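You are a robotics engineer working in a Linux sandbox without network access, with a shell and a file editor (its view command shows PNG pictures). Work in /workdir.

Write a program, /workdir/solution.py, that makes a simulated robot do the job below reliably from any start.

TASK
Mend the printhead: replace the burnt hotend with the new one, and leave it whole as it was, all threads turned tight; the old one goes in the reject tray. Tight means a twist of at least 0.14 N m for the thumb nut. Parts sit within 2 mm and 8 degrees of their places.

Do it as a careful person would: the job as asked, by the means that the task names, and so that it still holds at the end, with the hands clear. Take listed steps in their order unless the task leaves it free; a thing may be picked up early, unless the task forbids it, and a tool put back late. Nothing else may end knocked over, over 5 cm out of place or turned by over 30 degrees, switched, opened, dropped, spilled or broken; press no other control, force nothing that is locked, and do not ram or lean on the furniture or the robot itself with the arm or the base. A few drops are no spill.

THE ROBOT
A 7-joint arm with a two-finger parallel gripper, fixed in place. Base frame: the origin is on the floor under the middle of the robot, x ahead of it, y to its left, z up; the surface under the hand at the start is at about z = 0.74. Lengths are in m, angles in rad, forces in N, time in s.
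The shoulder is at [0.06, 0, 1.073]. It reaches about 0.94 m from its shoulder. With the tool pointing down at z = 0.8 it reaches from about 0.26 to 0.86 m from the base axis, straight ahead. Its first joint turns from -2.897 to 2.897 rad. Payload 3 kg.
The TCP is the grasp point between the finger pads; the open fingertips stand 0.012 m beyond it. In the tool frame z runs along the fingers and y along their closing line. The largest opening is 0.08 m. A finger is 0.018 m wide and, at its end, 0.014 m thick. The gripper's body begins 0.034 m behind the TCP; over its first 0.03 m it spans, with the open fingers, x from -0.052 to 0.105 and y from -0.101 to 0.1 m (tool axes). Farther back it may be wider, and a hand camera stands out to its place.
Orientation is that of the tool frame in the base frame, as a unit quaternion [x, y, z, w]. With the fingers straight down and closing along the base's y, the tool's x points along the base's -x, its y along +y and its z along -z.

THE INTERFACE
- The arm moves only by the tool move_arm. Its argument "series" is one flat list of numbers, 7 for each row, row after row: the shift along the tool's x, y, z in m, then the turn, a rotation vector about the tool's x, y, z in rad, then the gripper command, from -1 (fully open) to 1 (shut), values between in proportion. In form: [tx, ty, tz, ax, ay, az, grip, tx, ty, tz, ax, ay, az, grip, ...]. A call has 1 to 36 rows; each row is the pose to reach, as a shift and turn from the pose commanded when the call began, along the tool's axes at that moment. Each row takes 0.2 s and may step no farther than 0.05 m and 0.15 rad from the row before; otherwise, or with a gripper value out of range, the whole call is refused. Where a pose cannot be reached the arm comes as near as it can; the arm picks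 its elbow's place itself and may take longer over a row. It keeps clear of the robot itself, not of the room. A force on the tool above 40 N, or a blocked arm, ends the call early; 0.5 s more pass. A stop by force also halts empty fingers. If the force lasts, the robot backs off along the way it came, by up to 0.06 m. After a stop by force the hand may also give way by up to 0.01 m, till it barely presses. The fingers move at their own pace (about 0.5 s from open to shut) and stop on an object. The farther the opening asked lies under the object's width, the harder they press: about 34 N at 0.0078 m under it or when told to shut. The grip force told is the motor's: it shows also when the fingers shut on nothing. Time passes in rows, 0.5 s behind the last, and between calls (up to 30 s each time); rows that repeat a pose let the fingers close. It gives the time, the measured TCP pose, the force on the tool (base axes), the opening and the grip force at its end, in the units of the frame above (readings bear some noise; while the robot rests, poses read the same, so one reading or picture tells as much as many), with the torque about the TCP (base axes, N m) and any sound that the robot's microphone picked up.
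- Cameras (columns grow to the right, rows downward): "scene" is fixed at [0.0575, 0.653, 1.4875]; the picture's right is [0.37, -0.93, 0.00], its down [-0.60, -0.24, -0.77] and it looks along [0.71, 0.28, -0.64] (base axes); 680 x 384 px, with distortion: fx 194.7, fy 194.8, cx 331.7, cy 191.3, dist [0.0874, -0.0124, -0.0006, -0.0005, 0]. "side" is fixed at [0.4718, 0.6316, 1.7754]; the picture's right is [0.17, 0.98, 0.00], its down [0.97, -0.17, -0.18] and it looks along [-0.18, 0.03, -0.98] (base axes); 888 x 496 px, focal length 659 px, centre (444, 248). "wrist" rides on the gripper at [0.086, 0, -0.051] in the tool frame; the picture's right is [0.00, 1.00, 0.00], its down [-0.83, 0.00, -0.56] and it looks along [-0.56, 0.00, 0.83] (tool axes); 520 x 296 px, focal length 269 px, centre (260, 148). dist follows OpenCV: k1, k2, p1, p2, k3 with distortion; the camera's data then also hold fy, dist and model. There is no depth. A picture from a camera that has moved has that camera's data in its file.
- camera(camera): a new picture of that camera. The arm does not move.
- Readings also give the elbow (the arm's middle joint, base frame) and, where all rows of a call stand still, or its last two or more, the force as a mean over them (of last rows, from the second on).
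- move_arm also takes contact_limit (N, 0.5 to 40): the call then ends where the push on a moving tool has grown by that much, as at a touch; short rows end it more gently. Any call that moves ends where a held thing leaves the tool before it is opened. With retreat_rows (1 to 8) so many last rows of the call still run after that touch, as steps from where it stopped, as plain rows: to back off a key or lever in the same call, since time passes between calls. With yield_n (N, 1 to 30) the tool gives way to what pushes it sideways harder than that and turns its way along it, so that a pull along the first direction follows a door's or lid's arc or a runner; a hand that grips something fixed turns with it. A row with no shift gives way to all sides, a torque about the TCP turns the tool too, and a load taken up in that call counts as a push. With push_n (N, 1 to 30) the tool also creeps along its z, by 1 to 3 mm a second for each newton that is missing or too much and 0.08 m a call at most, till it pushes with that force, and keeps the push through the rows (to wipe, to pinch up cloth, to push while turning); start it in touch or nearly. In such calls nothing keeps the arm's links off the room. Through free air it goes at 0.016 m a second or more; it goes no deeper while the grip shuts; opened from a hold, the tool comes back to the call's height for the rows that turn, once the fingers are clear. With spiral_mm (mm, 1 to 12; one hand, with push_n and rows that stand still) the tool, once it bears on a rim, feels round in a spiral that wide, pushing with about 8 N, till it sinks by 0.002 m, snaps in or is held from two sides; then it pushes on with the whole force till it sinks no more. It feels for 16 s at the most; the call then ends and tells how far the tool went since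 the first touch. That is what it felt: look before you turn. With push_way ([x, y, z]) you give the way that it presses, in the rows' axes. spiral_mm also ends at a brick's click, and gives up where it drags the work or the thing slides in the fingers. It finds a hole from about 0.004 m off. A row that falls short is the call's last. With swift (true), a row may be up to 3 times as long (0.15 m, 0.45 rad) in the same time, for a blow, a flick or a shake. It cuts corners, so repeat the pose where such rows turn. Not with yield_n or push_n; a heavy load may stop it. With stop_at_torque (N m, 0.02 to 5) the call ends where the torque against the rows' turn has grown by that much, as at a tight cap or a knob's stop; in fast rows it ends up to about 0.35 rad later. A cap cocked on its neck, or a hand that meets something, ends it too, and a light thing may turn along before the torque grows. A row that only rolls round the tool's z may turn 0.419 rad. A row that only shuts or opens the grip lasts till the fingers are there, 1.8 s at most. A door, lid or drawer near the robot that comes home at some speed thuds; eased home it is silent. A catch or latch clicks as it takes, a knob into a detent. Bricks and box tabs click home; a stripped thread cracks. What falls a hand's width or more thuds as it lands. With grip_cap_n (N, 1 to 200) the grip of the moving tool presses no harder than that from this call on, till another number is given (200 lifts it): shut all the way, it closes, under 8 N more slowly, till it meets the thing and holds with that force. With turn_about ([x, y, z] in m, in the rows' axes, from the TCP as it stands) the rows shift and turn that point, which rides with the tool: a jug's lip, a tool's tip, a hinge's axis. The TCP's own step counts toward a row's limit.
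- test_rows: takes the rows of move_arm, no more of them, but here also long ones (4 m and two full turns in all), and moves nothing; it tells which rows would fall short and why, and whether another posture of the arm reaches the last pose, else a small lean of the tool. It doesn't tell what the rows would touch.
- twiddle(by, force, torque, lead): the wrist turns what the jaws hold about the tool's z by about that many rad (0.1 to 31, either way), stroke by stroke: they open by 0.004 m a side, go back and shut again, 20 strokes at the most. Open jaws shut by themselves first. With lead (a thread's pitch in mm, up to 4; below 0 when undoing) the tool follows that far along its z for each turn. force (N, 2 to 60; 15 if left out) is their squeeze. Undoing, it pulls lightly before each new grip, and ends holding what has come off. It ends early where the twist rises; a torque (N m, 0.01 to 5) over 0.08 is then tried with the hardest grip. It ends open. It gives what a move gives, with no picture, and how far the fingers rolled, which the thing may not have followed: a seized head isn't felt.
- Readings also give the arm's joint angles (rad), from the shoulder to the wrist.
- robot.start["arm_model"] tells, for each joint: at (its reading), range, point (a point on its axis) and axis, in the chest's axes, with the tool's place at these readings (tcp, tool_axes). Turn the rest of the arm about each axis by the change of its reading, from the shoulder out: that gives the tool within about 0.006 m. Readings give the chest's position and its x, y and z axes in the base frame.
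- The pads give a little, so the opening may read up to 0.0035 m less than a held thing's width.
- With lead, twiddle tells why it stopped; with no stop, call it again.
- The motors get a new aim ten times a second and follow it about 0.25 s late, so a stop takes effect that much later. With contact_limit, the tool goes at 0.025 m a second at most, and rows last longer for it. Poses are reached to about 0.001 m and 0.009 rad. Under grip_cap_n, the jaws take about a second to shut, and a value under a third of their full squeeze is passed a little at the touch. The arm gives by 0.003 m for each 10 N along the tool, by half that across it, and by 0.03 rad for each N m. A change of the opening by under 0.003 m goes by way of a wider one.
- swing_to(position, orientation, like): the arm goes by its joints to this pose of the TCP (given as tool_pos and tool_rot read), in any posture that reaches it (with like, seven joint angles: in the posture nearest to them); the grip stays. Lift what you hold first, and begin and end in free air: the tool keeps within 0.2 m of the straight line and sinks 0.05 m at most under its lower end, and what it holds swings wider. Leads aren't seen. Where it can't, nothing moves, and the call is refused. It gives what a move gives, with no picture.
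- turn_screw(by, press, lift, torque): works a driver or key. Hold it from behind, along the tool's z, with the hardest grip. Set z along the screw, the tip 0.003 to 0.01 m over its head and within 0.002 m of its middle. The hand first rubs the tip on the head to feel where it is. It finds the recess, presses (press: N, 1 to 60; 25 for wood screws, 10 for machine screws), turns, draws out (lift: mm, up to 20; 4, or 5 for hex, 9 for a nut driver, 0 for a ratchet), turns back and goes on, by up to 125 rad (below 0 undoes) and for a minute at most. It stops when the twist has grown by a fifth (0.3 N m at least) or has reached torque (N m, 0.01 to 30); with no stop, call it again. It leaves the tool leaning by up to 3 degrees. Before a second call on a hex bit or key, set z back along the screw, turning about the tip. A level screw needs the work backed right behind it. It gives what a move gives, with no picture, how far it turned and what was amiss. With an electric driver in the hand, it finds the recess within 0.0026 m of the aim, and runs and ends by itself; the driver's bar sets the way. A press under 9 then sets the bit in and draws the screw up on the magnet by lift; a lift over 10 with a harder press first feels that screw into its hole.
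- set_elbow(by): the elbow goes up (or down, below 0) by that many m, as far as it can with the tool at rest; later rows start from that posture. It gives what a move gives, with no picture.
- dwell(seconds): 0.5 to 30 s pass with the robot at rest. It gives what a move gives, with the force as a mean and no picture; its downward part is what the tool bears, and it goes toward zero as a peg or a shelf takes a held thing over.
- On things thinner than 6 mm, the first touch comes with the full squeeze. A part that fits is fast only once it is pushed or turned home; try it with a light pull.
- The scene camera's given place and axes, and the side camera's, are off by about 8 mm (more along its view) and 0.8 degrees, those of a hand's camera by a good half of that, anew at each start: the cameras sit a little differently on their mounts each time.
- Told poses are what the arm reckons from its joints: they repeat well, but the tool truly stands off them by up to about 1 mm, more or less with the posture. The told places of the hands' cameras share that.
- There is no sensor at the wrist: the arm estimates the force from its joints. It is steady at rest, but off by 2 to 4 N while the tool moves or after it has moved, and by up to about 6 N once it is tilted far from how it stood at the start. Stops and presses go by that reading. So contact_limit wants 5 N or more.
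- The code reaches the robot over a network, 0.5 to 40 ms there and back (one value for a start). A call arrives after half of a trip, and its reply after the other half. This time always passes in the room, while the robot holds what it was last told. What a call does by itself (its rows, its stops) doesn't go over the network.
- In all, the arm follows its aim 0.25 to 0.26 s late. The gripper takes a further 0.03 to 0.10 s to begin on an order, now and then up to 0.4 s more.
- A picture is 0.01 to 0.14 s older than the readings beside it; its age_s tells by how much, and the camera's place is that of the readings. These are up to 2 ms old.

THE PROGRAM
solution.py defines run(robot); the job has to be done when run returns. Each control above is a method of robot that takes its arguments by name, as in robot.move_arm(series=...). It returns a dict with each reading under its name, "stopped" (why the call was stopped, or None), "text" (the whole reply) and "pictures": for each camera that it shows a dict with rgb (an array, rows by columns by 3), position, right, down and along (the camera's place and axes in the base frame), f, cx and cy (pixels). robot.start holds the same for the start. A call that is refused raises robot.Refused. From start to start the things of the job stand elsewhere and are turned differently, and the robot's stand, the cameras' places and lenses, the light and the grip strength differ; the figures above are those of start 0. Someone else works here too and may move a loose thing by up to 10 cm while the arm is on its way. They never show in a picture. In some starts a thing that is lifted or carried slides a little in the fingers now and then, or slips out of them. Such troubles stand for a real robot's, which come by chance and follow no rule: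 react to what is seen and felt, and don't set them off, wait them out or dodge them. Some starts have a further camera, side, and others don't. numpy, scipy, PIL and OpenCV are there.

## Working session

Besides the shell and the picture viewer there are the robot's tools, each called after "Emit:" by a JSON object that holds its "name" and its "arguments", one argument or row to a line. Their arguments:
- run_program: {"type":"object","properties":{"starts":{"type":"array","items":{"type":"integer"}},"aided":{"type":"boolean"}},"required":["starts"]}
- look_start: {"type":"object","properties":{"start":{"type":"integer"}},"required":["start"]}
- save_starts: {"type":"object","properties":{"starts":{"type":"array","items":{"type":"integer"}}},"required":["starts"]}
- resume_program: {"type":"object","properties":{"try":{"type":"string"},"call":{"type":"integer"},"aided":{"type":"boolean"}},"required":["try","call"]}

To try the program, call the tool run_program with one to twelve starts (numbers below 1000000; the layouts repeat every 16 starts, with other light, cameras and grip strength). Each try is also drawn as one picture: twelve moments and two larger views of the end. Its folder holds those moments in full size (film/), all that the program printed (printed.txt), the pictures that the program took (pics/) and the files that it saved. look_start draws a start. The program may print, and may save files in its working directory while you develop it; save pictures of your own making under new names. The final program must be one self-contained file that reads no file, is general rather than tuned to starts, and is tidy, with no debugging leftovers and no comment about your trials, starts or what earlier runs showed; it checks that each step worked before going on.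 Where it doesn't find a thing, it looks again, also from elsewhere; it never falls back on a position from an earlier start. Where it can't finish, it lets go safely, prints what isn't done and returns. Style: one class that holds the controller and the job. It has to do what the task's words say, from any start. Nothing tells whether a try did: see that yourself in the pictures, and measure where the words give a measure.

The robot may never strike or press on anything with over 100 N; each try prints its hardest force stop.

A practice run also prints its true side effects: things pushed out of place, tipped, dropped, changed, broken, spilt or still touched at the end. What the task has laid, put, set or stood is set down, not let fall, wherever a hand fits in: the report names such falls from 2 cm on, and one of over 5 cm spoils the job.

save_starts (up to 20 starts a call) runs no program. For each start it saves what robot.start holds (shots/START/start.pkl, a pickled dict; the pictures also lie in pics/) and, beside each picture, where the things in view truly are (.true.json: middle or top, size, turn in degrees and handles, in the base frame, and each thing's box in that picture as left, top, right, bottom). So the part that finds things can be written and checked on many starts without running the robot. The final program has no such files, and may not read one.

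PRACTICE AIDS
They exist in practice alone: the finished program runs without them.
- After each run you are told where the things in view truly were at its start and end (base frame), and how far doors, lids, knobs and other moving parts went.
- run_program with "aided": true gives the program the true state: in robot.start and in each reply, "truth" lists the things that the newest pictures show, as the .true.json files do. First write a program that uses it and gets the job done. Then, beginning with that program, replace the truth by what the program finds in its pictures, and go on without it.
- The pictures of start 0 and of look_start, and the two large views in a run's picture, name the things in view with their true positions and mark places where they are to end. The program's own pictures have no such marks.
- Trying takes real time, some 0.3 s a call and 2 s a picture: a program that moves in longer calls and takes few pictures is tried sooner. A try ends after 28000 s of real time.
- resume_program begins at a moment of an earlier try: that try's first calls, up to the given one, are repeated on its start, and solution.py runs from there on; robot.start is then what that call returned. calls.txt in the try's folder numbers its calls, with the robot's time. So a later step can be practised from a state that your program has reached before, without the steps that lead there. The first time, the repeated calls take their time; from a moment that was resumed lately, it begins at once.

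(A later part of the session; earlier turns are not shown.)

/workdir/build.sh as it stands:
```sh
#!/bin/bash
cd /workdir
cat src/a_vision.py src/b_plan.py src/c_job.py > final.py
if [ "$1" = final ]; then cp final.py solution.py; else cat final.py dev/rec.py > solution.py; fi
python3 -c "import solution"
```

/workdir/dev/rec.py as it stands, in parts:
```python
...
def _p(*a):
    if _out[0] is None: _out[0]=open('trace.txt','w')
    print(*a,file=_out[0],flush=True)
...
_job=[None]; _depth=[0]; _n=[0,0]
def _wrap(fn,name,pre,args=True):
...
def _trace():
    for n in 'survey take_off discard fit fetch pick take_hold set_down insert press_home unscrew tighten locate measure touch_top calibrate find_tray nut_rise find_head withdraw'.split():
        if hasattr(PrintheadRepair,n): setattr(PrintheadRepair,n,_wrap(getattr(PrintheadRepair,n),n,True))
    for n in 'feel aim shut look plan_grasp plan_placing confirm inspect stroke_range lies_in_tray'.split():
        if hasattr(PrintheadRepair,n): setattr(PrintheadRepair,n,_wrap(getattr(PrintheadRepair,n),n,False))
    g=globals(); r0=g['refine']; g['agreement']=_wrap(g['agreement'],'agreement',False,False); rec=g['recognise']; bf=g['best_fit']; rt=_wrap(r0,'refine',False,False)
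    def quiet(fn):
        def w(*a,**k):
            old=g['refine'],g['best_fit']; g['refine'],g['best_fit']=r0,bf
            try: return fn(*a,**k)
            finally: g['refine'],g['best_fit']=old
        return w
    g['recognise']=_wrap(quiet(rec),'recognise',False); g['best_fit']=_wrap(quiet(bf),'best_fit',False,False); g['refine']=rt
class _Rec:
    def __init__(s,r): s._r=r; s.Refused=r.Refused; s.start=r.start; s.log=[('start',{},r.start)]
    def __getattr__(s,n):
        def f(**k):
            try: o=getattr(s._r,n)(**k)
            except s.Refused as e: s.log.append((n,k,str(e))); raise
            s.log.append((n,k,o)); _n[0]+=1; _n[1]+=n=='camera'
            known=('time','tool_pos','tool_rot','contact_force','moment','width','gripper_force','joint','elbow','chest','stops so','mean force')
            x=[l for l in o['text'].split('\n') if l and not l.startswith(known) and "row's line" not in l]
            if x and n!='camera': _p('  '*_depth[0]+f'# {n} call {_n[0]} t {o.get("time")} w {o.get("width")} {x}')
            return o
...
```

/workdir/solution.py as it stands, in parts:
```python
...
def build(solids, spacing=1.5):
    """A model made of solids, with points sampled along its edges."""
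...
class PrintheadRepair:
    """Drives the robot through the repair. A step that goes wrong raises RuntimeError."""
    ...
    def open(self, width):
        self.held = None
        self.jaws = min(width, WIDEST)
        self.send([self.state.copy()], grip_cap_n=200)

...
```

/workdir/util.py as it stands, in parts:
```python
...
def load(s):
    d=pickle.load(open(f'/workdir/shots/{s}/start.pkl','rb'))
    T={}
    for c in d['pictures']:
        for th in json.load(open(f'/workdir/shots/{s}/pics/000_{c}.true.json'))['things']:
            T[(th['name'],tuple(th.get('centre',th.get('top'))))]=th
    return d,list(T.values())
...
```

```bash
cd /workdir && sed -n 1,380p src/c_job.py
```

```text
# ---------------------------------------------------------------- the controller and the job

class PrintheadRepair:
    """Drives the robot through the repair. A step that goes wrong raises RuntimeError."""

    def __init__(self, robot):
        self.robot = robot
        self.reading = robot.start
        self.state = tool_state(self.measured())
        self.jaws = WIDEST
        self.held = None
        self.grasp = None
        self.failed_grasps = []
        self.correction = np.eye(4)
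        self.head = None
        self.bench = np.zeros((len(MAP_Y), len(MAP_X)), np.float32)
        self.nuts, self.cowl, self.fan, self.clamp, self.burnt, self.new = make_parts()
        self.parts = [*self.nuts, self.cowl, self.fan, self.clamp, self.burnt, self.new]
        self.tray = Record(name="reject tray", model=TRAY, colour=RED, placed=None)
        self.board = Record(name="hotend rest", model=BOARD, colour=WOOD, placed=None)

    # ---- the job

    def run(self):
        covers = [*self.nuts, self.cowl, self.fan, self.clamp]
        steps = [("survey the bench", self.survey, ())]
        steps += [(f"take off the {part.name}", self.take_off, (part,)) for part in covers]
        steps += [("put the burnt hotend in the reject tray", self.discard, (self.burnt,))]
        steps += [(f"fit the {part.name}", self.fit, (part,)) for part in [self.new, *covers[::-1]]]
        steps += [("check the reject tray", self.discard, (self.burnt,))]
        while steps and self.attempt(*steps[0]):
            steps.pop(0)
        if steps:
            print("Not done:", "; ".join(name for name, _, _ in steps))
        elif self.held is None:
            print("The printhead is mended.")
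        if self.held is not None:
            self.attempt(f"set down the {self.held.name}", self.let_go_safely, ())
        self.attempt("withdraw", self.withdraw, ())

    def attempt(self, name, step, arguments):
        for _ in range(6):
            try:
                step(*arguments)
                return True
            except (RuntimeError, self.robot.Refused) as trouble:
                print(f"Trying to {name}: {trouble}")
                self.sync()
        return False

    def take_off(self, part):
        if self.held is None and not self.is_parked(part):
            self.pick(part, self.plan_grasp(part))
        if self.held is not None:
            self.set_down(part, self.free_spots(part))
        if not self.is_parked(part):
            raise RuntimeError("it does not lie clear of the head and the tray")

    def discard(self, part):
        if self.held is None:
            self.find_tray()
            if not part.seated and self.lies_in_tray(part):
                return
            self.pick(part, self.plan_grasp(part))
        self.set_down(part, [(0.0, apply(self.tray.placed, (0, 0, 4 * MM)))], self.check_tray)
        if not self.lies_in_tray(part):
            raise RuntimeError("it is not seen in the tray")

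    def fit(self, part):
        if not part.seated:
            self.fetch(part)
        if not part.seated:
            self.insert(part)
        if part.model is NUT:
            self.tighten(part)
        else:
            self.press_home(part)

    def let_go_safely(self):
        if self.held is not None:
            self.set_down(self.held, self.free_spots(self.held))

    def withdraw(self):
        if self.held is None:
            self.move(raised(self.tool(), max(0.0, BENCH + 0.22 - self.state[2])))

    # ---- moving

    def measured(self):
        return pose(self.reading["tool_pos"], Rotation.from_quat(self.reading["tool_rot"]).as_rotvec())

    def tool(self):
        return tool_pose(self.state)

    def sync(self):
        self.state = tool_state(self.measured())

    def send(self, states, **options):
        """Runs the states as rows, and tells whether a touch ended them."""
        while states:
            chunk, states = states[:36], states[36:]
            steps = [inverse(self.tool()) @ tool_pose(state) for state in chunk]
            if any(angle_between(step, np.eye(4)) > 2.9 for step in steps):
                count = next(k for k, step in enumerate(steps) if angle_between(step, np.eye(4)) > 2.9)
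                chunk, states, steps = chunk[:count], chunk[count:] + states, steps[:count]
            series = [float(value) for step in steps for value in (
                *step[:3, 3], *Rotation.from_matrix(step[:3, :3]).as_rotvec(), 1 - 2 * self.jaws / WIDEST)]
            self.reading = self.robot.move_arm(series=series, **options)
            stopped = self.reading["stopped"]
            if stopped and "row's line" in stopped:
                way = unit(chunk[-1][:3] - self.state[:3])
                self.state[:3] += way * (way @ (self.measured()[:3, 3] - self.state[:3]))
            else:
                self.state = tool_state(self.measured()) if stopped else chunk[-1].copy()
            self.check_hold()
            if "out of reach" in self.reading["text"]:
                raise RuntimeError("a pose is out of reach")
            if stopped and "row's line" not in stopped:
                raise RuntimeError(stopped)
            if stopped:
                return True
        return False

    def check_hold(self):
        if self.held is not None and self.reading["stopped"] and "row's line" not in self.reading["stopped"]:
            self.reading = {**self.robot.dwell(seconds=1.0), "stopped": None}
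        if self.held is not None and self.reading["width"] < self.grasp.gripped - 0.006:
            part, self.held = self.held, None
            part.placed = self.measured() @ self.grasp.in_hand
            part.sure = False
            raise RuntimeError(f"the {part.name} slipped out of the fingers")

    def move(self, *targets, step=0.04, **options):
        """Goes through the poses on straight lines, pausing for a row at each."""
        states, last = [], self.state
        for target in map(tool_state, targets):
            change = target - last
            count = int(np.ceil(max(np.linalg.norm(change[:3]) / step,
                                    (abs(change[3]) + np.linalg.norm(change[4:])) / 0.14, 1e-9)))
            states += [last + change * k / count for k in range(1, count + 1)] + [target]
            last = target
        return self.send(states, **options)

    def feel(self, target, step=1.5 * MM):
        """Moves slowly towards the pose, and tells whether the tool touched something on the way."""
        return self.move(target, step=step, contact_limit=6.0)

    def roll(self, yaw):
        count = max(1, int(np.ceil(abs(yaw - self.state[3]) / 0.41)))
        self.send([np.r_[self.state[:3], value, 0, 0] for value in np.linspace(self.state[3], yaw, count + 1)[1:]])

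    def aim(self, target, tolerance=0.3 * MM):
        """Comes down on the pose again, with the error taken out, until the arm reads close to it."""
        for _ in range(4):
            if distance(self.measured(), target) < tolerance and angle_between(self.measured(), target) < 0.006:
                break
            self.sync()
            self.move(backed(target, 4 * MM), target, step=2 * MM)
        self.state = tool_state(target)

    def open(self, width):
        self.held = None
        self.jaws = min(width, WIDEST)
        self.send([self.state.copy()], grip_cap_n=200)

    def shut(self, force):
        self.jaws = 0.0
        self.send([self.state.copy()], grip_cap_n=force)
        return self.reading["width"]

    def travel(self, target):
        """Goes to the pose, rising first as far as it takes to pass over everything on the way."""
        self.sync()
        ground = self.ground()
        points = np.r_[HAND, finger_points(0.0, self.reading["width"])]
        if self.held is not None:
            points = np.r_[points, apply(self.grasp.in_hand, self.held.model.points[::3])]
        ways = [self.tool(), target]
        if max(map(stretch_of, path_through(ways))) > max(LONGEST, *map(stretch_of, ways)) + 1 * MM:
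            ways[1:1] = map(drawn_in, ways)
        path, heights = path_through(ways), np.maximum(ground.wide, 0.025)
        needed = np.array([tool[2, 3] + 0.008 - gap(ground, heights, tool, points) for tool in path])
        if (needed > [tool[2, 3] for tool in path]).any():
            level = max(needed.max(), min(way[2, 3] for way in ways))
            ways = [ways[0], *[raised(way, max(0.0, level - way[2, 3])) for way in ways], target]
        self.move(*ways[1:], step=0.04 if self.held is None else 0.025)

    # ---- what is where

    def things(self, without=None):
        listed = [(thing.model, thing.placed) for thing in (*self.parts, self.tray, self.board)
                  if thing.placed is not None and thing is not without and thing is not self.held
                  and getattr(thing, "sure", True)]
        return [(NEST, self.head), *listed]

    def ground(self, without=None):
        return add_things(self.bench, self.head, self.things(without))

    def assembly(self, parts=None):
        parts = [part for part in self.parts if part.seated] if parts is None else parts
        return build(NEST.solids + [moved(solid, part.seat) for part in parts for solid in part.model.solids], 2.0)

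    def place_head(self, head):
        self.head = head
        for part in self.parts:
            if part.seated:
                part.placed = head @ part.seat

    def picture(self):
        picture = self.robot.camera(camera="wrist")["pictures"]["wrist"]
        tool, half = self.measured(), self.reading["width"] / 2
        fingers = [(FINGER, tool @ flip @ pose((0, half, 0))) for flip in (np.eye(4), HALF_TURN)]
        return make_view(picture, self.correction, fingers)

    def look(self, target, reach, yaw, pitch=0.0, unlike=None, without=None):
        """A picture of the point from that far, from the free side nearest to the yaw."""
        ground, things = self.ground(), self.things(without)
        points = np.r_[HAND, finger_points(0.0, WIDEST)]
        outward = unit((target - SHOULDER) * [1, 1, 0])
        options = []
        for change, lean, extra in product(np.arange(-12, 12) * 15 * DEG, (0, 12, 24, 36), (0, 0.05, 0.15, 0.3)):
            tool = pose(turn=np.cross(outward, (0, 0, 1)) * lean * DEG) @ tool_pose([0, 0, 0, yaw + change, 0, pitch])
            tool = shifted(tool, target - apply(tool, CAMERA + SIGHT * (reach + extra)))
            eye = apply(tool, CAMERA)
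            cost = abs(change) + lean / 15 + extra * 20
            if unlike is not None:
                cost += 9 * max(0.0, unit(eye - target) @ unit(unlike.pose[:3, 3] - target) - 0.8)
            options.append((cost, tool, eye))
        around = target + grid(*[(-0.012, 0.012)] * 2, [0.004])
        best = (np.inf, None)
        for cost, tool, eye in sorted(options, key=lambda option: option[0]):
            if cost < best[0] and reachable(tool, 0.705) and gap(ground, ground.wide, tool, points) > 0.012:
                if without is not None:
                    cost += 3 * np.mean(np.any([hidden(*thing, around, eye) for thing in things], axis=0))
                best = min(best, (cost, tool), key=lambda option: option[0])
        if best[1] is None:
            raise RuntimeError("there is no room for a look")
        if self.held is None and self.jaws < 0.03:
            self.open(0.03)
        self.travel(best[1])
        return self.picture()

    def facing(self):
        """The yaw at which the camera looks at the head from its front."""
        return heading(self.head) + np.pi / 2

    def overviews(self):
        for x, y, reach, pitch in ((-0.13, -0.08, 0.40, 0.25), (0.13, -0.08, 0.40, 0.25),
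                                   (0.14, 0.03, 0.36, 0.0), (-0.14, 0.03, 0.36, 0.0)):
            yield self.look(apply(self.head, (x, y, 0)), reach, self.facing(), pitch)

    def survey(self):
        for part in self.parts:
            part.seated = part.sure = part is not self.new
        first = self.find_head()
        views = [first, *self.overviews()]
        middle = apply(self.head, (0, 0, 0.045))
        close = [self.look(middle, 0.18, self.facing() + turn) for turn in (0.0, -1.3, 1.3, 2.6)]
        self.calibrate([first, *close])
        self.touch_head()
        self.calibrate([first, *close])
        views = [corrected(view, self.correction) for view in views + close[:1]]
        floor = self.head[2, 3]
        for thing, rests in ((self.tray, rests_of(TRAY, turns(2, 18, np.pi), [floor - 3 * MM], 1)),
                             (self.new, rests_of(NEW_HOTEND, [np.eye(4)], [floor + 2 * MM])),
                             (self.board, rests_of(BOARD, [np.eye(4)], [floor], 60))):
            found = [recognise(view, thing, rests, self.things(thing), self.head[:3, 3], 0.4) for view in views[1:5]]
            merit, placed = max(found, key=lambda result: result[0])
            thing.placed = placed if merit > 0.75 else None
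        known = self.things() + ([] if self.new.placed is None else [(NEW_HOTEND, self.new.placed)])
        self.bench = chart_bench(views, self.head, known)
        self.locate(self.new)

    def find_head(self):
        """Looks where the fixed camera sees the cowl's colour, and then all along the bench."""
        scene = make_view(self.robot.camera(camera="scene")["pictures"]["scene"], np.eye(4))
        _, _, sizes, pixels = cv2.connectedComponentsWithStats((scene.labels == TEAL).astype(np.uint8))
        hints = [at_height(scene, pixels[k], BENCH + 0.05) - SHOULDER for k in np.argsort(-sizes[1:, 4]) + 1]
        bearings = [np.arctan2(y, x) for x, y, _ in hints if 0.35 < np.hypot(x, y) < 0.9 and x > 0][:2]
        whole = Record(model=self.assembly(), colour=TEAL)
        for bearing in bearings + [value * DEG for value in (60, 30, 0, -30, -60)]:
            start = bearing_of(self.tool())
            sweep = np.linspace(start, bearing, int(abs(bearing - start) / 0.6) + 2)[1:]
            self.move(*[tool_pose([SHOULDER[0] + 0.55 * np.cos(a), 0.55 * np.sin(a), BENCH + 0.3, a, 0, 0])
                        for a in sweep])
            view = self.picture()
            merit, placed = recognise(view, whole, rests_of(whole.model, [np.eye(4)], [BENCH], 36))
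            if merit > 1.15:
                ways = [placed, placed @ HALF_TURN @ pose((0, 1.5 * MM, 0))]
                placed, _ = best_fit(view, whole.model, ways, (5, 5, 5, 0.1, 0.1, 4), play=3)
                self.place_head(pose((*placed[:2, 3], BENCH), (0, 0, heading(placed))))
                return view
        raise RuntimeError("the printhead is not in sight")

    def calibrate(self, views):
        """Fits the camera's place on the hand, and the head's place on the bench, to views from several sides."""
        model = self.assembly()
        views = [corrected(view, self.correction) for view in views]
        starts = [raised(self.head, height) for height in (-0.009, 0.0, 0.009)]
        seen = [best_fit(view, model, starts, (3, 3, 4, 0.5, 0.5, 2), play=24)[0] for view in views]
        corners = grid((-0.05, 0.05), (-0.05, 0.05), (0, 0.07))

        def scene(step):
            head = nudged(self.head, (*step[6:8], 0, 0, 0, step[8]))
            return [(corrected(view, nudged(self.correction, step[:6])), model, head, ()) for view in views]

        def misses(step):
            errors = [project(moved_view, apply(head, corners)) - project(view, apply(placed, corners))
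                      for (moved_view, _, head, _), view, placed in zip(scene(step), views, seen)]
            return np.r_[np.ravel(errors), step / (5, 5, 8, 0.5, 0.5, 0.5, 10, 10, 5)]

        rough = least_squares(misses, np.zeros(9), loss="soft_l1").x
        fine, support = adjust(lambda step: scene(rough + step), (2, 2, 2, 0.3, 0.3, 0.3, 2, 2, 1), (3, 2, 1.5))
        if support < 0.5:
            raise RuntimeError("the views of the printhead do not agree")
        head = scene(rough + fine)[0][2]
        self.correction = nudged(self.correction, (rough + fine)[:6])
        self.place_head(head)

    def touch_top(self, part, clearance):
        """Presses lightly on the part with the shut fingers; returns how much higher it is than expected."""
        top = part.model.corners[:, 2].max()
        tool = self.choose(usual_grasps(part), part, in_head=True).tool.copy()
        tool[2, 3] = part.placed[2, 3] + top + TIP
        self.travel(raised(tool, clearance + 0.01))
        self.open(0.0)
        self.move(raised(tool, clearance))
        touched = self.feel(raised(tool, -clearance))
        excess = self.measured()[2, 3] - tool[2, 3] if touched else -np.inf
        self.move(raised(self.tool(), clearance + 0.005), step=0.01)
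        return excess

    def touch_head(self):
        excess = self.touch_top(self.cowl, 0.015)
        if not np.isfinite(excess):
            raise RuntimeError("the cowl was not felt")
        self.place_head(raised(self.head, excess))

    def check_tray(self, view):
        others = self.things(self.tray)
        placed, _ = best_fit(view, TRAY, [self.tray.placed], (2, 2, 0.3, 0.1, 0.1, 2), others, 3)
        inside = silhouettes(view, [(TRAY, placed)]) & ~silhouettes(view, [*others, *view.fingers], 3)
        if inside.sum() < 500 or np.mean(view.labels[inside] == RED) < 0.88:
            self.find_tray()
            raise RuntimeError("the tray has been moved")

    def find_tray(self):
        rests = rests_of(TRAY, turns(2, 18, np.pi), [self.head[2, 3] - 3 * MM], 1)
        for view in self.views_for(self.tray, (0.3, 0.4)):
            merit, placed = recognise(view, self.tray, rests, self.things(self.tray), self.head[:3, 3], 0.45)
            if merit > 1.0:
                self.tray.placed = placed
                return
        raise RuntimeError("the reject tray is not in sight")

    def lies_in_tray(self, part):
        if not self.confirm(part, self.look(part.placed[:3, 3], 0.2, self.state[3], without=part)):
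            self.locate(part)
        x, y, z = apply(inverse(self.tray.placed) @ part.placed, part.model.middle)
        return abs(x) < 0.05 and abs(y) < 0.033 and z < 0.02

    def views_for(self, thing, reaches):
        """Pictures of where the thing was last, and then of the whole bench."""
        if thing.placed is not None:
            target = apply(thing.placed, thing.model.middle)
            target[2] = min(target[2], self.head[2, 3] + 0.03)
            for reach in reaches:
                yield self.look(target, reach, self.facing(), without=thing)
        yield from self.overviews()
        for x, y in ((-0.3, 0.0), (-0.25, -0.2), (0.0, -0.25), (0.25, -0.2), (0.3, 0.0)):
            yield self.look(apply(self.head, (x, y, 0)), 0.4, self.facing())

    def is_parked(self, part):
        if not part.sure:
            self.locate(part)
        return distance(part.placed, self.head) > 0.09 and (
            self.tray.placed is None or distance(part.placed, self.tray.placed) > 0.06)
```

```bash
cd /workdir && sed -n 380,750p src/c_job.py
```

```text
    def locate(self, part):
        """Searches for the part, and measures its pose from two sides."""
        part.sure = False
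        before = self.head if part.placed is None else part.placed
        others, floor = self.things(part), self.head[2, 3]
        for count, view in enumerate(self.views_for(part, (0.2, 0.34))):
            if count == 0 and part.placed is not None:
                cells = map_cells(apply(inverse(self.head), before[:3, 3]) + grid(*[(-0.03, 0, 0.03)] * 2, [0]))
                floors = np.arange(0, self.ground(part).wide[cells].max().clip(0, 0.06) + 0.005, 0.015) + floor
                near = np.r_[before[:2, 3], min(before[2, 3], floors[-1])]
                placed = recognise_near(view, part, rests_of(part.model, part.lies, floors), others, near, 0.16)
            else:
                _, placed = recognise(view, part, rests_of(part.model, part.lies, [floor]), others, before[:3, 3], 0.45)
            if placed is not None and self.bench[map_cells(apply(inverse(self.head), placed[:3, 3]))] < 0.04:
                placed = self.measure(part, placed, others)
                if placed is not None:
                    twins = [placed @ twin for twin in part.twins]
                    part.placed = min(twins, key=lambda twin: angle_between(twin, before) - 9 * twin[2, 2])
                    part.sure = True
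                    return
        raise RuntimeError(f"the {part.name} is not in sight")

    def measure(self, part, placed, others):
        """The part's pose from two close views, which also tell the places of the tray and the rest beside it."""
        model, views, sightings = part.model, [], []
        middle = apply(placed, model.middle)
        rests = rests_of(model, part.lies, [apply(placed, model.corners)[:, 2].min()])
        for _ in range(2):
            views.append(self.look(middle, 0.16, self.state[3], unlike=views[0] if views else None, without=part))
            sightings.append(recognise_near(views[-1], part, rests, others, middle, 0.06))
            if sightings[-1] is None:
                return None
        middle = crossing(views, [apply(seen, model.middle) for seen in sightings])
        starts = [shifted(seen @ lie, middle - apply(seen @ lie, model.middle))
                  for seen, lie in product(sightings, part.lies)]
        fits = [refine(views, model, start, (3, 3, 3, 10, 10, 10), others, (6, 4, 3, 2, 1.5)) for start in starts]
        poses, supports = zip(*fits)
        merits = supports - np.mean([blotchiness(view, model, poses) for view in views], axis=0)
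        placed, support = fits[np.argmax(merits)]
        if support < 0.45:
            return None
        for thing in (self.tray, self.board):
            if thing.placed is not None and distance(thing.placed, placed) < 0.12:
                seen, support = refine(views, thing.model, thing.placed, (2, 2, 0.1, 0.02, 0.02, 1), [(model, placed)])
                thing.placed = seen if support > 0.3 else thing.placed
        return placed

    def confirm(self, part, view):
        """Whether the view shows the part about where it should be; if so, its pose is brought up to date."""
        others = self.things(part)
        placed, support = best_fit(view, part.model, [part.placed], (2, 2, 0.2, 0.5, 0.5, 3), others)
        part.sure = support > 0.62 or (support > 0.45 and agreement(view, part, placed, others) > 0.25)
        if part.sure:
            part.placed = steadied(view, part.model, placed, part.placed, np.array([0, 0, 1.0]))
        return part.sure

    def inspect(self, part):
        """Measures how the part sits in the fingers, and returns the picture."""
        view, tool = self.picture(), self.measured()
        pads, before = tool @ pose((0, 0, 9 * MM)), tool @ self.grasp.in_hand
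        doubt = (1.5, 0.3, 1.5, 5 if part.rolls else 0.3, 4, 0.3) if self.grasp.usual else (2, 2, 2, 5, 5, 5)
        placed, support = refine([view], part.model, before, doubt, axes=pads)
        if support < 0.65:
            slides = [nudged(pads, (x, 0, z, 0, turn, 0)) @ inverse(pads) @ before
                      for x, z, turn in product((-4, 0, 4), (0, 4), (-24, -12, 0, 12, 24))]
            slid_to, better = max((refine([view], part.model, start, doubt, axes=pads) for start in slides),
                                  key=lambda fit: fit[1])
            if better > support + 0.1:
                placed, support = slid_to, better
        if support > 0.4:
            self.grasp.in_hand = inverse(tool) @ steadied(view, part.model, placed, before)
        view.fingers.append((part.model, tool @ self.grasp.in_hand))
        return view

    # ---- picking up and setting down

    def choose(self, options, part, in_head=False, surcharge=lambda option: 0.0):
        """Of options that come in order of cost, the best whose tool pose is in reach and has room."""
        ground = self.ground(part)
        best = (np.inf, None)
        for option in options:
            tool, cost = option.tool, option.cost
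            if cost >= best[0]:
                break
            if lean_of(tool) > 49 * DEG or not reachable(tool, LONGEST + 0.01 * in_head):
                continue
            way = [backed(tool, length) for length in (0, 0.015, 0.04, 0.08)]
            room = min(gap(ground, ground.wide, stage, HAND) for stage in way)
            if not in_head:
                fingers = finger_points(option.width, option.opening)
                if room < 1.5 * MM or any(gap(ground, ground.tight, stage, fingers) < 0.7 * MM for stage in way):
                    continue
                cost += (gap(ground, ground.snug, tool, fingers) < 2 * MM) + (gap(ground, ground.wide, tool, fingers) < 0) / 2
            cost += 100 * max(0.0, 0.01 - room) + 80 * max(0.0, stretch_of(tool) - 0.7) + 0.05 * abs(wrist_roll(tool))
            cost += sum(1.5 for failed in self.failed_grasps
                        if distance(tool, failed) < 0.006 and angle_between(tool, failed) < 0.25)
            if cost < best[0]:
                best = min(best, (cost + surcharge(option), option), key=lambda choice: choice[0])
        return best[1]

    def plan_grasp(self, part):
        """A grip that suits the head if there is one, or else one that lets the part be set down better."""
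        if part.seated:
            return self.choose(usual_grasps(part), part, in_head=True)
        seat = self.head @ part.seat
        usual = [grasp for grasp in usual_grasps(part) if lean_of(grasp.tool) < 14 * DEG and any(
            reachable(seat @ spin @ inverse(grasp.in_hand), LONGEST + 0.005) for spin in part.spins)]
        grasp = self.choose(usual, part)
        if grasp is None or sum(distance(grasp.tool, failed) < 0.006 for failed in self.failed_grasps) > 1:
            grasp = self.choose(other_grasps(part), part,
                                surcharge=lambda other: stance_costs(part, other).min() / 2) or grasp
        if grasp is None:
            raise RuntimeError(f"the fingers have no room at the {part.name}")
        return grasp

    def fetch(self, part):
        """Gets the part into a grip that suits the head, setting it down upright in between if need be."""
        for _ in range(5):
            if self.held is None:
                if not part.sure:
                    self.locate(part)
                seat = self.head @ part.seat
                if np.linalg.norm((part.placed - seat)[:2, 3]) < 1.5 * MM and part.placed[2, 2] > 0.995 and (
                        part.placed[2, 3] - seat[2, 3] < part.short + 1.5 * MM):
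                    part.seated, part.placed = True, seat
                    return
                self.pick(part, self.plan_grasp(part))
            if self.grasp.usual:
                return
            self.set_down(part, self.free_spots(part))
        raise RuntimeError(f"the {part.name} does not come to lie upright")

    def pick(self, part, grasp):
        if part.seated and part.model is NUT:
            self.unscrew(part, grasp)
        else:
            self.take_hold(part, grasp)
        if self.move(raised(self.tool(), part.entry + 4 * MM), step=3 * MM, contact_limit=20.0):
            raise RuntimeError(f"the {part.name} is caught")
        part.seated = False
        self.inspect(part)

    def take_hold(self, part, grasp):
        self.travel(backed(grasp.tool, 0.03 if part.seated else 0.08))
        self.open(grasp.opening)
        if not part.seated:
            before = part.placed
            if not self.confirm(part, self.picture()):
                raise RuntimeError(f"the {part.name} is not where it was")
            if part.model is NUT:
                part.placed = shifted(before, part.placed[:3, 3] - before[:3, 3])
            grasp.tool = part.placed @ inverse(before) @ grasp.tool
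            self.move(backed(grasp.tool, 0.03))
        self.failed_grasps.append(grasp.tool)
        self.sync()
        if self.feel(backed(grasp.tool, 6 * MM), 2.5 * MM):
            self.back_out(part, "the fingers met something on the way in")
        self.aim(backed(grasp.tool, 6 * MM), 0.5 * MM)
        if self.feel(grasp.tool) and distance(self.measured(), grasp.tool) > 1.5 * MM:
            self.back_out(part, "the fingers met something on the way in")
        grasp.gripped = self.shut(part.squeeze)
        if abs(grasp.gripped + 1 * MM - grasp.width) > (3 * MM if grasp.usual else 0.2 * grasp.width + 3 * MM):
            self.open(grasp.opening)
            self.back_out(part, f"the fingers missed the {part.name}")
        self.failed_grasps.pop()
        error = apply(inverse(grasp.tool), self.measured()[:3, 3])
        grasp.in_hand = shifted(grasp.in_hand, -error * [1, 0, 1])
        self.held, self.grasp = part, grasp

    def back_out(self, part, reason):
        part.sure = part.seated
        self.move(backed(self.tool(), 0.04), step=0.01)
        raise RuntimeError(reason)

    def free_spots(self, part):
        """Places on the bare bench with room for the part, each with its cost."""
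        ground = self.ground(part)
        room = cv2.distanceTransform((ground.exact < 0.5 * MM).astype(np.uint8), cv2.DIST_L2, 5) * MM
        spots = grid(np.arange(-0.27, 0.28, 0.015), np.arange(-0.28, 0.0, 0.015), [0.0])
        radius = np.linalg.norm((part.model.corners - part.model.middle)[:, :2], axis=1).max()
        spare = room[map_cells(spots)] - max(radius + 0.012, 0.035)
        places = apply(self.head, spots)
        costs = 8 * np.hypot(1.3 * spots[:, 0], spots[:, 1]) + 50 * np.maximum(0.0, 0.015 - spare)
        if part is not self.new and self.new.sure and not self.new.seated:
            costs += 30 * np.maximum(0.0, radius + 0.08 - np.linalg.norm(places - self.new.placed[:3, 3], axis=1))
        return [(costs[k], places[k]) for k in np.argsort(costs) if spare[k] > 0][:120]

    def plan_placing(self, part, spots):
        grasp, options = self.grasp, []
        costs = stance_costs(part, grasp)
        for k, turn in product(np.argsort(costs)[:3], np.arange(12) * 30 * DEG):
            tool = tool_pose([0, 0, 0, self.facing() + turn, *TILTS[k]])
            placed = tool @ grasp.in_hand
            foot = np.r_[apply(placed, part.model.middle)[:2], apply(placed, part.model.corners)[:, 2].min()]
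            twist = min(angle_between(placed @ spin, self.head) for spin in part.spins)
            options += [Record(tool=shifted(tool, spot - foot), width=grasp.width, opening=opening_for(grasp.width),
                               cost=costs[k] + cost + 0.2 * twist) for cost, spot in spots]
        option = self.choose(sorted(options, key=lambda option: option.cost), part)
        if option is None:
            raise RuntimeError(f"there is no room to set down the {part.name}")
        return option.tool

    def set_down(self, part, spots, check=None):
        tool = self.plan_placing(part, spots)
        placed = tool @ self.grasp.in_hand
        self.travel(raised(tool, 0.034))
        view = self.inspect(part)
        if check is not None:
            check(view)
        lowest = [apply(matrix, part.model.corners)[:, 2].min() for matrix in (placed, tool @ self.grasp.in_hand)]
        tool = raised(tool, lowest[0] - lowest[1])
        touched = self.feel(raised(tool, 8 * MM), 2.5 * MM)
        if touched and check is None:
            cv2.circle(self.bench, tuple(map(int, map_cells(apply(inverse(self.head), placed[:3, 3]))[::-1])),
                       25, 0.028, -1)
        if touched:
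            self.move(raised(tool, 0.04), step=0.01)
            raise RuntimeError(f"something is in the way under the {part.name}")
        self.feel(raised(tool, -6 * MM))
        self.release(part)
        part.sure = self.grasp.usual and self.confirm(part, self.picture())

    def release(self, part):
        part.placed = self.measured() @ self.grasp.in_hand
        self.move(raised(self.tool(), 0.2 * MM))
        self.open(opening_for(self.grasp.width))
        self.move(backed(self.tool(), 0.025), step=0.008)

    # ---- building up

    def insert(self, part):
        """Lowers the part onto its guides, and tries a little to each side while it does not go on."""
        seats = [self.head @ part.seat @ spin for spin in part.spins]
        options = [Record(tool=seat @ inverse(self.grasp.in_hand), seat=seat, cost=0.0) for seat in seats]
        seat = self.choose(options, part, in_head=True).seat
        hover = part.entry + 3 * MM
        self.travel(raised(seat @ inverse(self.grasp.in_hand), hover + 4 * MM))
        for x, y in ((0, 0), (0, 0.7), (0, -0.7), (0.7, 0), (-0.7, 0), (0, 1.4), (0, -1.4), (1.3, 0), (-1.3, 0)):
            view = self.inspect(part)
            head, _ = refine([view], self.assembly(), self.head, (0.4, 0.4, 0.01, 0.01, 0.01, 0.1), reaches=(3, 2, 1.5))
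            tool = head @ pose((x * MM, y * MM, 0)) @ inverse(self.head) @ seat @ inverse(self.grasp.in_hand)
            self.aim(raised(tool, hover))
            self.feel(raised(tool, part.short - (0 if part.shallower else 2 * MM)))
            if self.measured()[2, 3] - tool[2, 3] < part.short + 2.8 * MM:
                self.release(part)
                part.seated, part.placed = True, self.head @ part.seat
                return
            self.move(raised(self.tool(), hover + tool[2, 3] - self.measured()[2, 3]), step=3 * MM)
        self.grasp.usual = False
        raise RuntimeError(f"the {part.name} does not go into its place")

    def press_home(self, part):
        excess = self.touch_top(part, 6 * MM)
        seat = part.placed
        seen = self.confirm(part, self.look(apply(seat, part.model.middle), 0.15, self.facing()))
        if not -2 * MM < excess < 1 * MM or not seen or distance(part.placed, seat) > 1.5 * MM:
            part.seated = part.sure = False
            raise RuntimeError(f"the {part.name} does not sit in its place")
        part.placed = seat

    # ---- the thumb nuts

    def stroke_range(self, tool):
        """The longest range of yaws through which the hand can turn about this pose."""
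        ground = self.ground()
        yaws = bearing_of(tool) - np.linspace(WRIST_ROLL[1] - 0.15, WRIST_ROLL[0] + 0.15, 41)
        free = [gap(ground, ground.wide, tool_pose([*tool[:3, 3], yaw, 0, 0]), HAND) > 2 * MM for yaw in yaws]
        runs, _ = ndimage.label(free)
        if not runs.any():
            raise RuntimeError("the hand has no room to turn")
        longest = yaws[runs == np.bincount(runs[runs > 0]).argmax()]
        return longest[0], longest[-1]

    def straddle(self, nut, rise, yaw):
        """Puts the open fingers round the nut, which stands so much above its seat."""
        tool = tool_pose([*(self.head @ nut.seat @ nut.grip)[:3, 3] + (0, 0, rise), yaw, 0, 0])
        self.travel(raised(tool, 0.025))
        self.open(opening_for(nut.width) + 2 * MM)
        self.sync()
        if self.feel(raised(tool, 2 * MM), 2.5 * MM):
            self.back_out(nut, "the fingers met something on the way in")
        self.aim(tool, 0.4 * MM)

    def stroke(self, nut, yaw, force):
        """Grips the nut and turns it to the yaw; returns by how much that raises it."""
        if abs(self.shut(force) + 1 * MM - nut.width) > 3 * MM:
            self.open(opening_for(nut.width))
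            nut.seated = False
            self.back_out(nut, f"the {nut.name} is not between the fingers")
        rise = (yaw - self.state[3]) * THREAD_PITCH / (2 * np.pi)
        self.roll(yaw)
        return rise

    def wind_back(self, nut, yaw, rise):
        self.open(opening_for(nut.width) + 2 * MM)
        self.move(raised(self.tool(), rise))
        self.roll(yaw)

    def nut_rise(self, nut):
        """How far the nut is seen above its seat."""
        seat = self.head @ nut.seat
        view = self.look(apply(seat, (0, 0, 0.02)), 0.13, self.facing(), without=nut)
        head, _ = refine([view], self.assembly([self.cowl]), self.head, (0.4, 0.4, 0.01, 0.01, 0.01, 0.1),
                         [(other.model, other.placed) for other in self.nuts if other.seated], (3, 2, 1.5))
        fits = [refine([view], NUT, raised(head @ nut.seat, rise * MM), (0.2, 0.2, 2, 0.1, 0.1, 0.1),
                       self.things(nut), (3, 2, 1.5)) for rise in range(0, 11, 2)]
        placed, support = max(fits, key=lambda fit: fit[1])
        if support < 0.4:
            nut.seated = nut.sure = False
            raise RuntimeError(f"the {nut.name} is not seen on its stud")
        nut.placed = raised(seat, placed[2, 3] - seat[2, 3])
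        return placed[2, 3] - seat[2, 3]

    def unscrew(self, nut, grasp):
        """Turns the nut stroke by stroke until a light pull finds it free, and keeps hold of it."""
        rise = max(0.0, self.nut_rise(nut))
        first, last = self.stroke_range(grasp.tool)
        self.straddle(nut, rise, first)
        for count in range(int(70 / (last - first)) + 1):
            gain = self.stroke(nut, last, 200 if count == 0 else nut.squeeze)
            gain = min(gain, max(0.0, THREAD_LENGTH - rise))
            rise += gain
            if rise >= THREAD_LENGTH - 0.01 * MM:
                tool = self.tool()
                if not self.feel(raised(tool, 5 * MM)):
                    grasp.gripped = self.reading["width"]
                    grasp.in_hand = shifted(grasp.in_hand, (0, 0, -gain))
                    self.held, self.grasp = nut, grasp
                    return
                self.move(tool, step=2 * MM)
            self.wind_back(nut, first, gain)
        self.back_out(nut, f"the {nut.name} does not come off")

    def tighten(self, nut):
        """Runs the nut down with a light grip, then twists it tight and sees that it is all the way down."""
        first, last = self.stroke_range(self.head @ nut.seat @ nut.grip)
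        tight = False
        for _ in range(7):
            rise = self.nut_rise(nut)
            if tight and rise < 0.8 * MM:
                return
            if tight:
                break
            if rise > 1.0 * MM:
                self.straddle(nut, rise, last)
                while rise > 0.6 * MM:
                    turn = min(last - first, (rise - 0.3 * MM) * 2 * np.pi / THREAD_PITCH)
                    gain = self.stroke(nut, last - turn, 16)
                    self.wind_back(nut, last if rise + gain > 0.6 * MM else self.state[3], gain)
                    rise += gain
            else:
                self.straddle(nut, max(rise, 0.0), (first + last) / 2)
                self.reading = self.robot.twiddle(by=8.0, force=20.0, torque=TIGHT, lead=THREAD_PITCH / MM)
                tight = "rose to the torque asked for" in self.reading["text"]
                self.jaws = self.reading["width"]
                self.sync()
            self.move(raised(self.tool(), 0.025), step=0.008)
        self.pick(nut, self.plan_grasp(nut))
        raise RuntimeError(f"the {nut.name} did not run down its thread")


def run(robot):
    PrintheadRepair(robot).run()
```

```bash
cd /workdir && python3 - <<'EOF'
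s=open('dev/rec.py').read()
s=s.replace("find_head withdraw'","find_head withdraw is_parked check_tray'")
s=s.replace("g['recognise']=_wrap(quiet(rec),'recognise',False);","g['recognise']=_wrap(quiet(rec),'recognise',False); g['recognise_near']=_wrap(quiet(g['recognise_near']),'recognise_near',False,False);")
s=s.replace("s.start=r.start; s.log=[('start',{},r.start)]","s.start=r.start; s.log=[]")
s=s.replace("except s.Refused as e: s.log.append((n,k,str(e))); raise","except s.Refused as e: _p('REFUSED',n,e); raise")
s=s.replace("s.log.append((n,k,o));","s.log.append((n,k,{a:b for a,b in o.items() if a!='pictures'}));")
s=s.replace('''def run(robot):
    _trace(); r=_Rec(robot); _job[0]=PrintheadRepair(r)
''','''_RESUME=None
_states={}
def _snap(j):
    return dict(head=j.head,correction=j.correction,bench=_zlib.compress((j.bench*500).round().astype(np.uint8).tobytes()),jaws=j.jaws,
        parts=[(p.placed,p.seated,p.sure) for p in j.parts],tray=j.tray.placed,board=j.board.placed,
        held=None if j.held is None else [p is j.held for p in j.parts].index(True),grasp=j.grasp,failed=j.failed_grasps)
def _load(j,s):
    j.head,j.correction,j.jaws,j.grasp,j.failed_grasps=s['head'],s['correction'],s['jaws'],s['grasp'],s['failed']
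    j.bench=np.frombuffer(_zlib.decompress(s['bench']),np.uint8).reshape(j.bench.shape).astype(np.float32)/500
    for p,v in zip(j.parts,s['parts']): p.placed,p.seated,p.sure=v
    j.tray.placed,j.board.placed=s['tray'],s['board']; j.held=None if s['held'] is None else j.parts[s['held']]
def _hook():
    a0=PrintheadRepair.attempt; skip=[_RESUME]
    def attempt(j,name,step,arguments):
        if skip[0] is not None:
            import base64
            n,s=_pickle.loads(base64.b64decode(skip[0]))
            if n!=name: return True
            _load(j,s); skip[0]=None
        _states[name]=(_n[0],_pickle.dumps((name,_snap(j)))); _pickle.dump(_states,open('states.pkl','wb'))
        _p(f'==== {name} call {_n[0]} t {j.reading.get("time")}')
        return a0(j,name,step,arguments)
    PrintheadRepair.attempt=attempt
def run(robot):
    _trace(); _hook(); r=_Rec(robot); _job[0]=PrintheadRepair(r)
''')
open('dev/rec.py','w').write(s)
open('dev/res.py','w').write('''"""python3 dev/res.py RUNDIR "step name" -> writes solution.py that resumes there; prints call number"""
import sys,pickle,base64,glob,os
d=glob.glob('/workdir/runs/'+sys.argv[1]+'*')[0]
st=pickle.load(open(d+'/states.pkl','rb'))
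name=[n for n in st if sys.argv[2] in n][0]
os.system('/workdir/build.sh')
s=open('/workdir/solution.py').read().replace('_RESUME=None','_RESUME=%r'%base64.b64encode(st[name][1]))
open('/workdir/solution.py','w').write(s)
print(os.path.basename(d),name,'call',st[name][0])
''')
EOF
./build.sh && ls runs | tail; ls runs/014*start9 | head -20
```

```text
013_start5
013_start6
013_start8
014_start13
014_start15
014_start6
014_start9
015_start9
016_start9
017_start9
calls.txt
film
film.png
pics
printed.txt
solution.py
trace.txt
```

Emit:
{"name": "run_program", "arguments": {
  "starts": [6,9,13,15]
}}

```text
start 6: the program ran to its end; ended at 1052 s after 580 calls; force stops 0; side effects: none; picture: runs/018_start6/film.png
truly, at the start (base frame, m): new hotend middle [0.627, 0.149, 0.751], turned 176.0 degrees; hotend clamp middle [0.754, 0.01, 0.783], turned -90.0 degrees; cooling fan middle [0.726, 0.01, 0.792], turned -90.0 degrees; slatted cowl middle [0.733, 0.01, 0.791], turned -90.0 degrees; thumb nut middle [0.756, 0.045, 0.8], turned -90.0 degrees; thumb nut middle [0.71, -0.025, 0.8], turned -90.0 degrees; burnt hotend middle [0.732, 0.01, 0.776], turned -90.0 degrees; head tray top [0.602, -0.004, 0.744], turned -46.0 degrees; levelling knob middle [0.315, 0.362, 0.747], turned 0.0 degrees; levelling knob middle [0.315, 0.442, 0.747], turned 0.0 degrees; rail wheel middle [0.37, 0.518, 0.745], turned 0.0 degrees; rail wheel middle [0.315, 0.518, 0.745], turned 0.0 degrees; levelling knob middle [0.23, 0.442, 0.747], turned 0.0 degrees; rail wheel middle [0.26, 0.518, 0.745], turned 0.0 degrees; tall bed spacer middle [0.358, 0.58, 0.749], turned 0.0 degrees; short bed spacer middle [0.308, 0.58, 0.747], turned 0.0 degrees
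truly, at the end (base frame, m): new hotend middle [0.733, 0.01, 0.776], turned -90.0 degrees; hotend clamp middle [0.754, 0.01, 0.783], turned -90.0 degrees; cooling fan middle [0.726, 0.01, 0.792], turned -90.0 degrees; slatted cowl middle [0.734, 0.01, 0.791], turned -90.0 degrees; thumb nut middle [0.756, 0.045, 0.8], turned 110.0 degrees; thumb nut middle [0.71, -0.025, 0.8], turned 114.0 degrees; burnt hotend middle [0.605, -0.009, 0.755], turned -89.0 degrees; head tray top [0.603, -0.004, 0.744], turned -46.0 degrees; reject tray middle [0.603, -0.004, 0.752], turned -46.0 degrees; hotend rest middle [0.725, 0.18, 0.752], turned -90.0 degrees; printhead leaflet middle [0.925, 0.045, 0.873], turned -84.0 degrees; planet gear middle [0.72, -0.285, 0.747], turned -56.0 degrees; planet gear middle [0.735, -0.36, 0.747], turned -73.0 degrees
Trying to put the burnt hotend in the reject tray: it is not seen in the tray
The printhead is mended.

start 9: the program ran to its end; ended at 2026 s after 948 calls; force stops 0; side effects: none; picture: runs/018_start9/film.png
truly, at the start (base frame, m): new hotend middle [0.347, 0.53, 0.751], turned -3.0 degrees; hotend clamp middle [0.42, 0.646, 0.783], turned -45.0 degrees; cooling fan middle [0.4, 0.626, 0.792], turned -45.0 degrees; slatted cowl middle [0.405, 0.631, 0.791], turned -45.0 degrees; thumb nut middle [0.397, 0.672, 0.8], turned -45.0 degrees; thumb nut middle [0.414, 0.59, 0.8], turned -45.0 degrees; head tray top [0.549, 0.551, 0.744], turned -75.0 degrees; reject tray middle [0.549, 0.551, 0.752], turned -75.0 degrees; planet gear middle [0.605, 0.414, 0.747], turned -11.0 degrees; planet gear middle [0.668, 0.371, 0.747], turned -28.0 degrees
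truly, at the end (base frame, m): new hotend middle [0.405, 0.631, 0.776], turned -45.0 degrees; hotend clamp middle [0.42, 0.646, 0.783], turned -45.0 degrees; cooling fan middle [0.401, 0.627, 0.792], turned -45.0 degrees; slatted cowl middle [0.405, 0.632, 0.791], turned -45.0 degrees; thumb nut middle [0.397, 0.672, 0.8], turned 114.0 degrees; thumb nut middle [0.414, 0.59, 0.8], turned 141.0 degrees; burnt hotend middle [0.549, 0.551, 0.755], turned -45.0 degrees; head tray top [0.549, 0.551, 0.744], turned -75.0 degrees; reject tray middle [0.549, 0.551, 0.752], turned -75.0 degrees; planet gear middle [0.605, 0.414, 0.747], turned -11.0 degrees; planet gear middle [0.668, 0.371, 0.747], turned -28.0 degrees; ring gear middle [0.76, 0.456, 0.747], turned -45.0 degrees; planet gear middle [0.711, 0.307, 0.747], turned -45.0 degrees; printhead leaflet middle [0.61, 0.892, 0.873], turned -35.0 degrees; hotend rest middle [0.279, 0.746, 0.752], turned -45.0 degrees; post cap middle [0.873, 0.414, 0.747], turned -45.0 degrees
Trying to fit the rear thumb nut: the rear thumb nut did not run down its thread
Trying to fit the rear thumb nut: the rear thumb nut did not run down its thread
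The printhead is mended.

start 13: the program ran to its end; ended at 1491 s after 843 calls; force stops 0; side effects: none; picture: runs/018_start13/film.png
truly, at the start (base frame, m): new hotend middle [0.259, 0.507, 0.762], turned 139.0 degrees; hotend clamp middle [0.455, 0.54, 0.783], turned -45.0 degrees; cooling fan middle [0.435, 0.521, 0.792], turned -45.0 degrees; slatted cowl middle [0.44, 0.525, 0.791], turned -45.0 degrees; thumb nut middle [0.432, 0.566, 0.8], turned -45.0 degrees; thumb nut middle [0.449, 0.484, 0.8], turned -45.0 degrees; head tray top [0.567, 0.494, 0.744], turned -35.0 degrees; levelling knob middle [-0.104, 0.479, 0.747], turned 45.0 degrees; levelling knob middle [-0.164, 0.419, 0.747], turned 45.0 degrees; levelling knob middle [-0.161, 0.535, 0.747], turned 45.0 degrees; hotend rest middle [0.285, 0.564, 0.752], turned -83.0 degrees; levelling knob middle [-0.221, 0.475, 0.747], turned 45.0 degrees; rail wheel middle [-0.175, 0.628, 0.745], turned 45.0 degrees; rail wheel middle [-0.214, 0.589, 0.745], turned 45.0 degrees; rail wheel middle [-0.253, 0.55, 0.745], turned 45.0 degrees
truly, at the end (base frame, m): new hotend middle [0.44, 0.525, 0.776], turned -45.0 degrees; hotend clamp middle [0.455, 0.541, 0.783], turned -45.0 degrees; cooling fan middle [0.436, 0.521, 0.792], turned -45.0 degrees; slatted cowl middle [0.441, 0.525, 0.791], turned -45.0 degrees; thumb nut middle [0.432, 0.566, 0.8], turned 144.0 degrees; thumb nut middle [0.416, 0.325, 0.754], turned 52.0 degrees; burnt hotend middle [0.571, 0.493, 0.755], turned -45.0 degrees; head tray top [0.567, 0.495, 0.744], turned -35.0 degrees; hotend rest middle [0.285, 0.564, 0.752], turned -83.0 degrees; reject tray middle [0.567, 0.495, 0.752], turned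 -35.0 degrees; planet gear middle [0.64, 0.308, 0.747], turned -11.0 degrees; printhead leaflet middle [0.617, 0.702, 0.873], turned -46.0 degrees; planet gear middle [0.704, 0.265, 0.747], turned -28.0 degrees
Trying to fit the front thumb nut: the front thumb nut slipped out of the fingers
Trying to fit the front thumb nut: the front thumb nut does not come to lie upright
Trying to fit the front thumb nut: the front thumb nut slipped out of the fingers
Trying to fit the front thumb nut: the front thumb nut slipped out of the fingers
Trying to fit the front thumb nut: the front thumb nut slipped out of the fingers
Trying to fit the front thumb nut: the front thumb nut slipped out of the fingers
Not done: fit the front thumb nut; check the reject tray

start 15: the program ran to its end; ended at 1064 s after 560 calls; force stops 0; side effects: none; picture: runs/018_start15/film.png
truly, at the start (base frame, m): new hotend middle [0.437, 0.669, 0.751], turned -123.0 degrees; hotend clamp middle [0.526, 0.611, 0.783], turned -45.0 degrees; cooling fan middle [0.506, 0.591, 0.792], turned -45.0 degrees; slatted cowl middle [0.511, 0.596, 0.791], turned -45.0 degrees; thumb nut middle [0.503, 0.637, 0.8], turned -45.0 degrees; thumb nut middle [0.52, 0.555, 0.8], turned -45.0 degrees; head tray top [0.631, 0.469, 0.744], turned -149.0 degrees
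truly, at the end (base frame, m): new hotend middle [0.511, 0.596, 0.776], turned -45.0 degrees; hotend clamp middle [0.526, 0.611, 0.783], turned -45.0 degrees; cooling fan middle [0.507, 0.591, 0.792], turned -45.0 degrees; slatted cowl middle [0.511, 0.597, 0.791], turned -45.0 degrees; thumb nut middle [0.503, 0.637, 0.8], turned 144.0 degrees; thumb nut middle [0.52, 0.555, 0.8], turned 150.0 degrees; burnt hotend middle [0.628, 0.469, 0.755], turned 15.0 degrees; head tray top [0.631, 0.469, 0.744], turned -149.0 degrees; reject tray middle [0.631, 0.469, 0.752], turned -149.0 degrees; planet gear middle [0.711, 0.378, 0.747], turned -11.0 degrees; planet gear middle [0.774, 0.336, 0.747], turned -28.0 degrees; ring gear middle [0.866, 0.421, 0.747], turned -45.0 degrees; planet gear middle [0.817, 0.272, 0.747], turned -45.0 degrees; printhead leaflet middle [0.763, 0.802, 0.873], turned -48.0 degrees; hotend rest middle [0.433, 0.75, 0.752], turned -17.0 degrees; post cap middle [0.979, 0.378, 0.747], turned -45.0 degrees
The printhead is mended.
```

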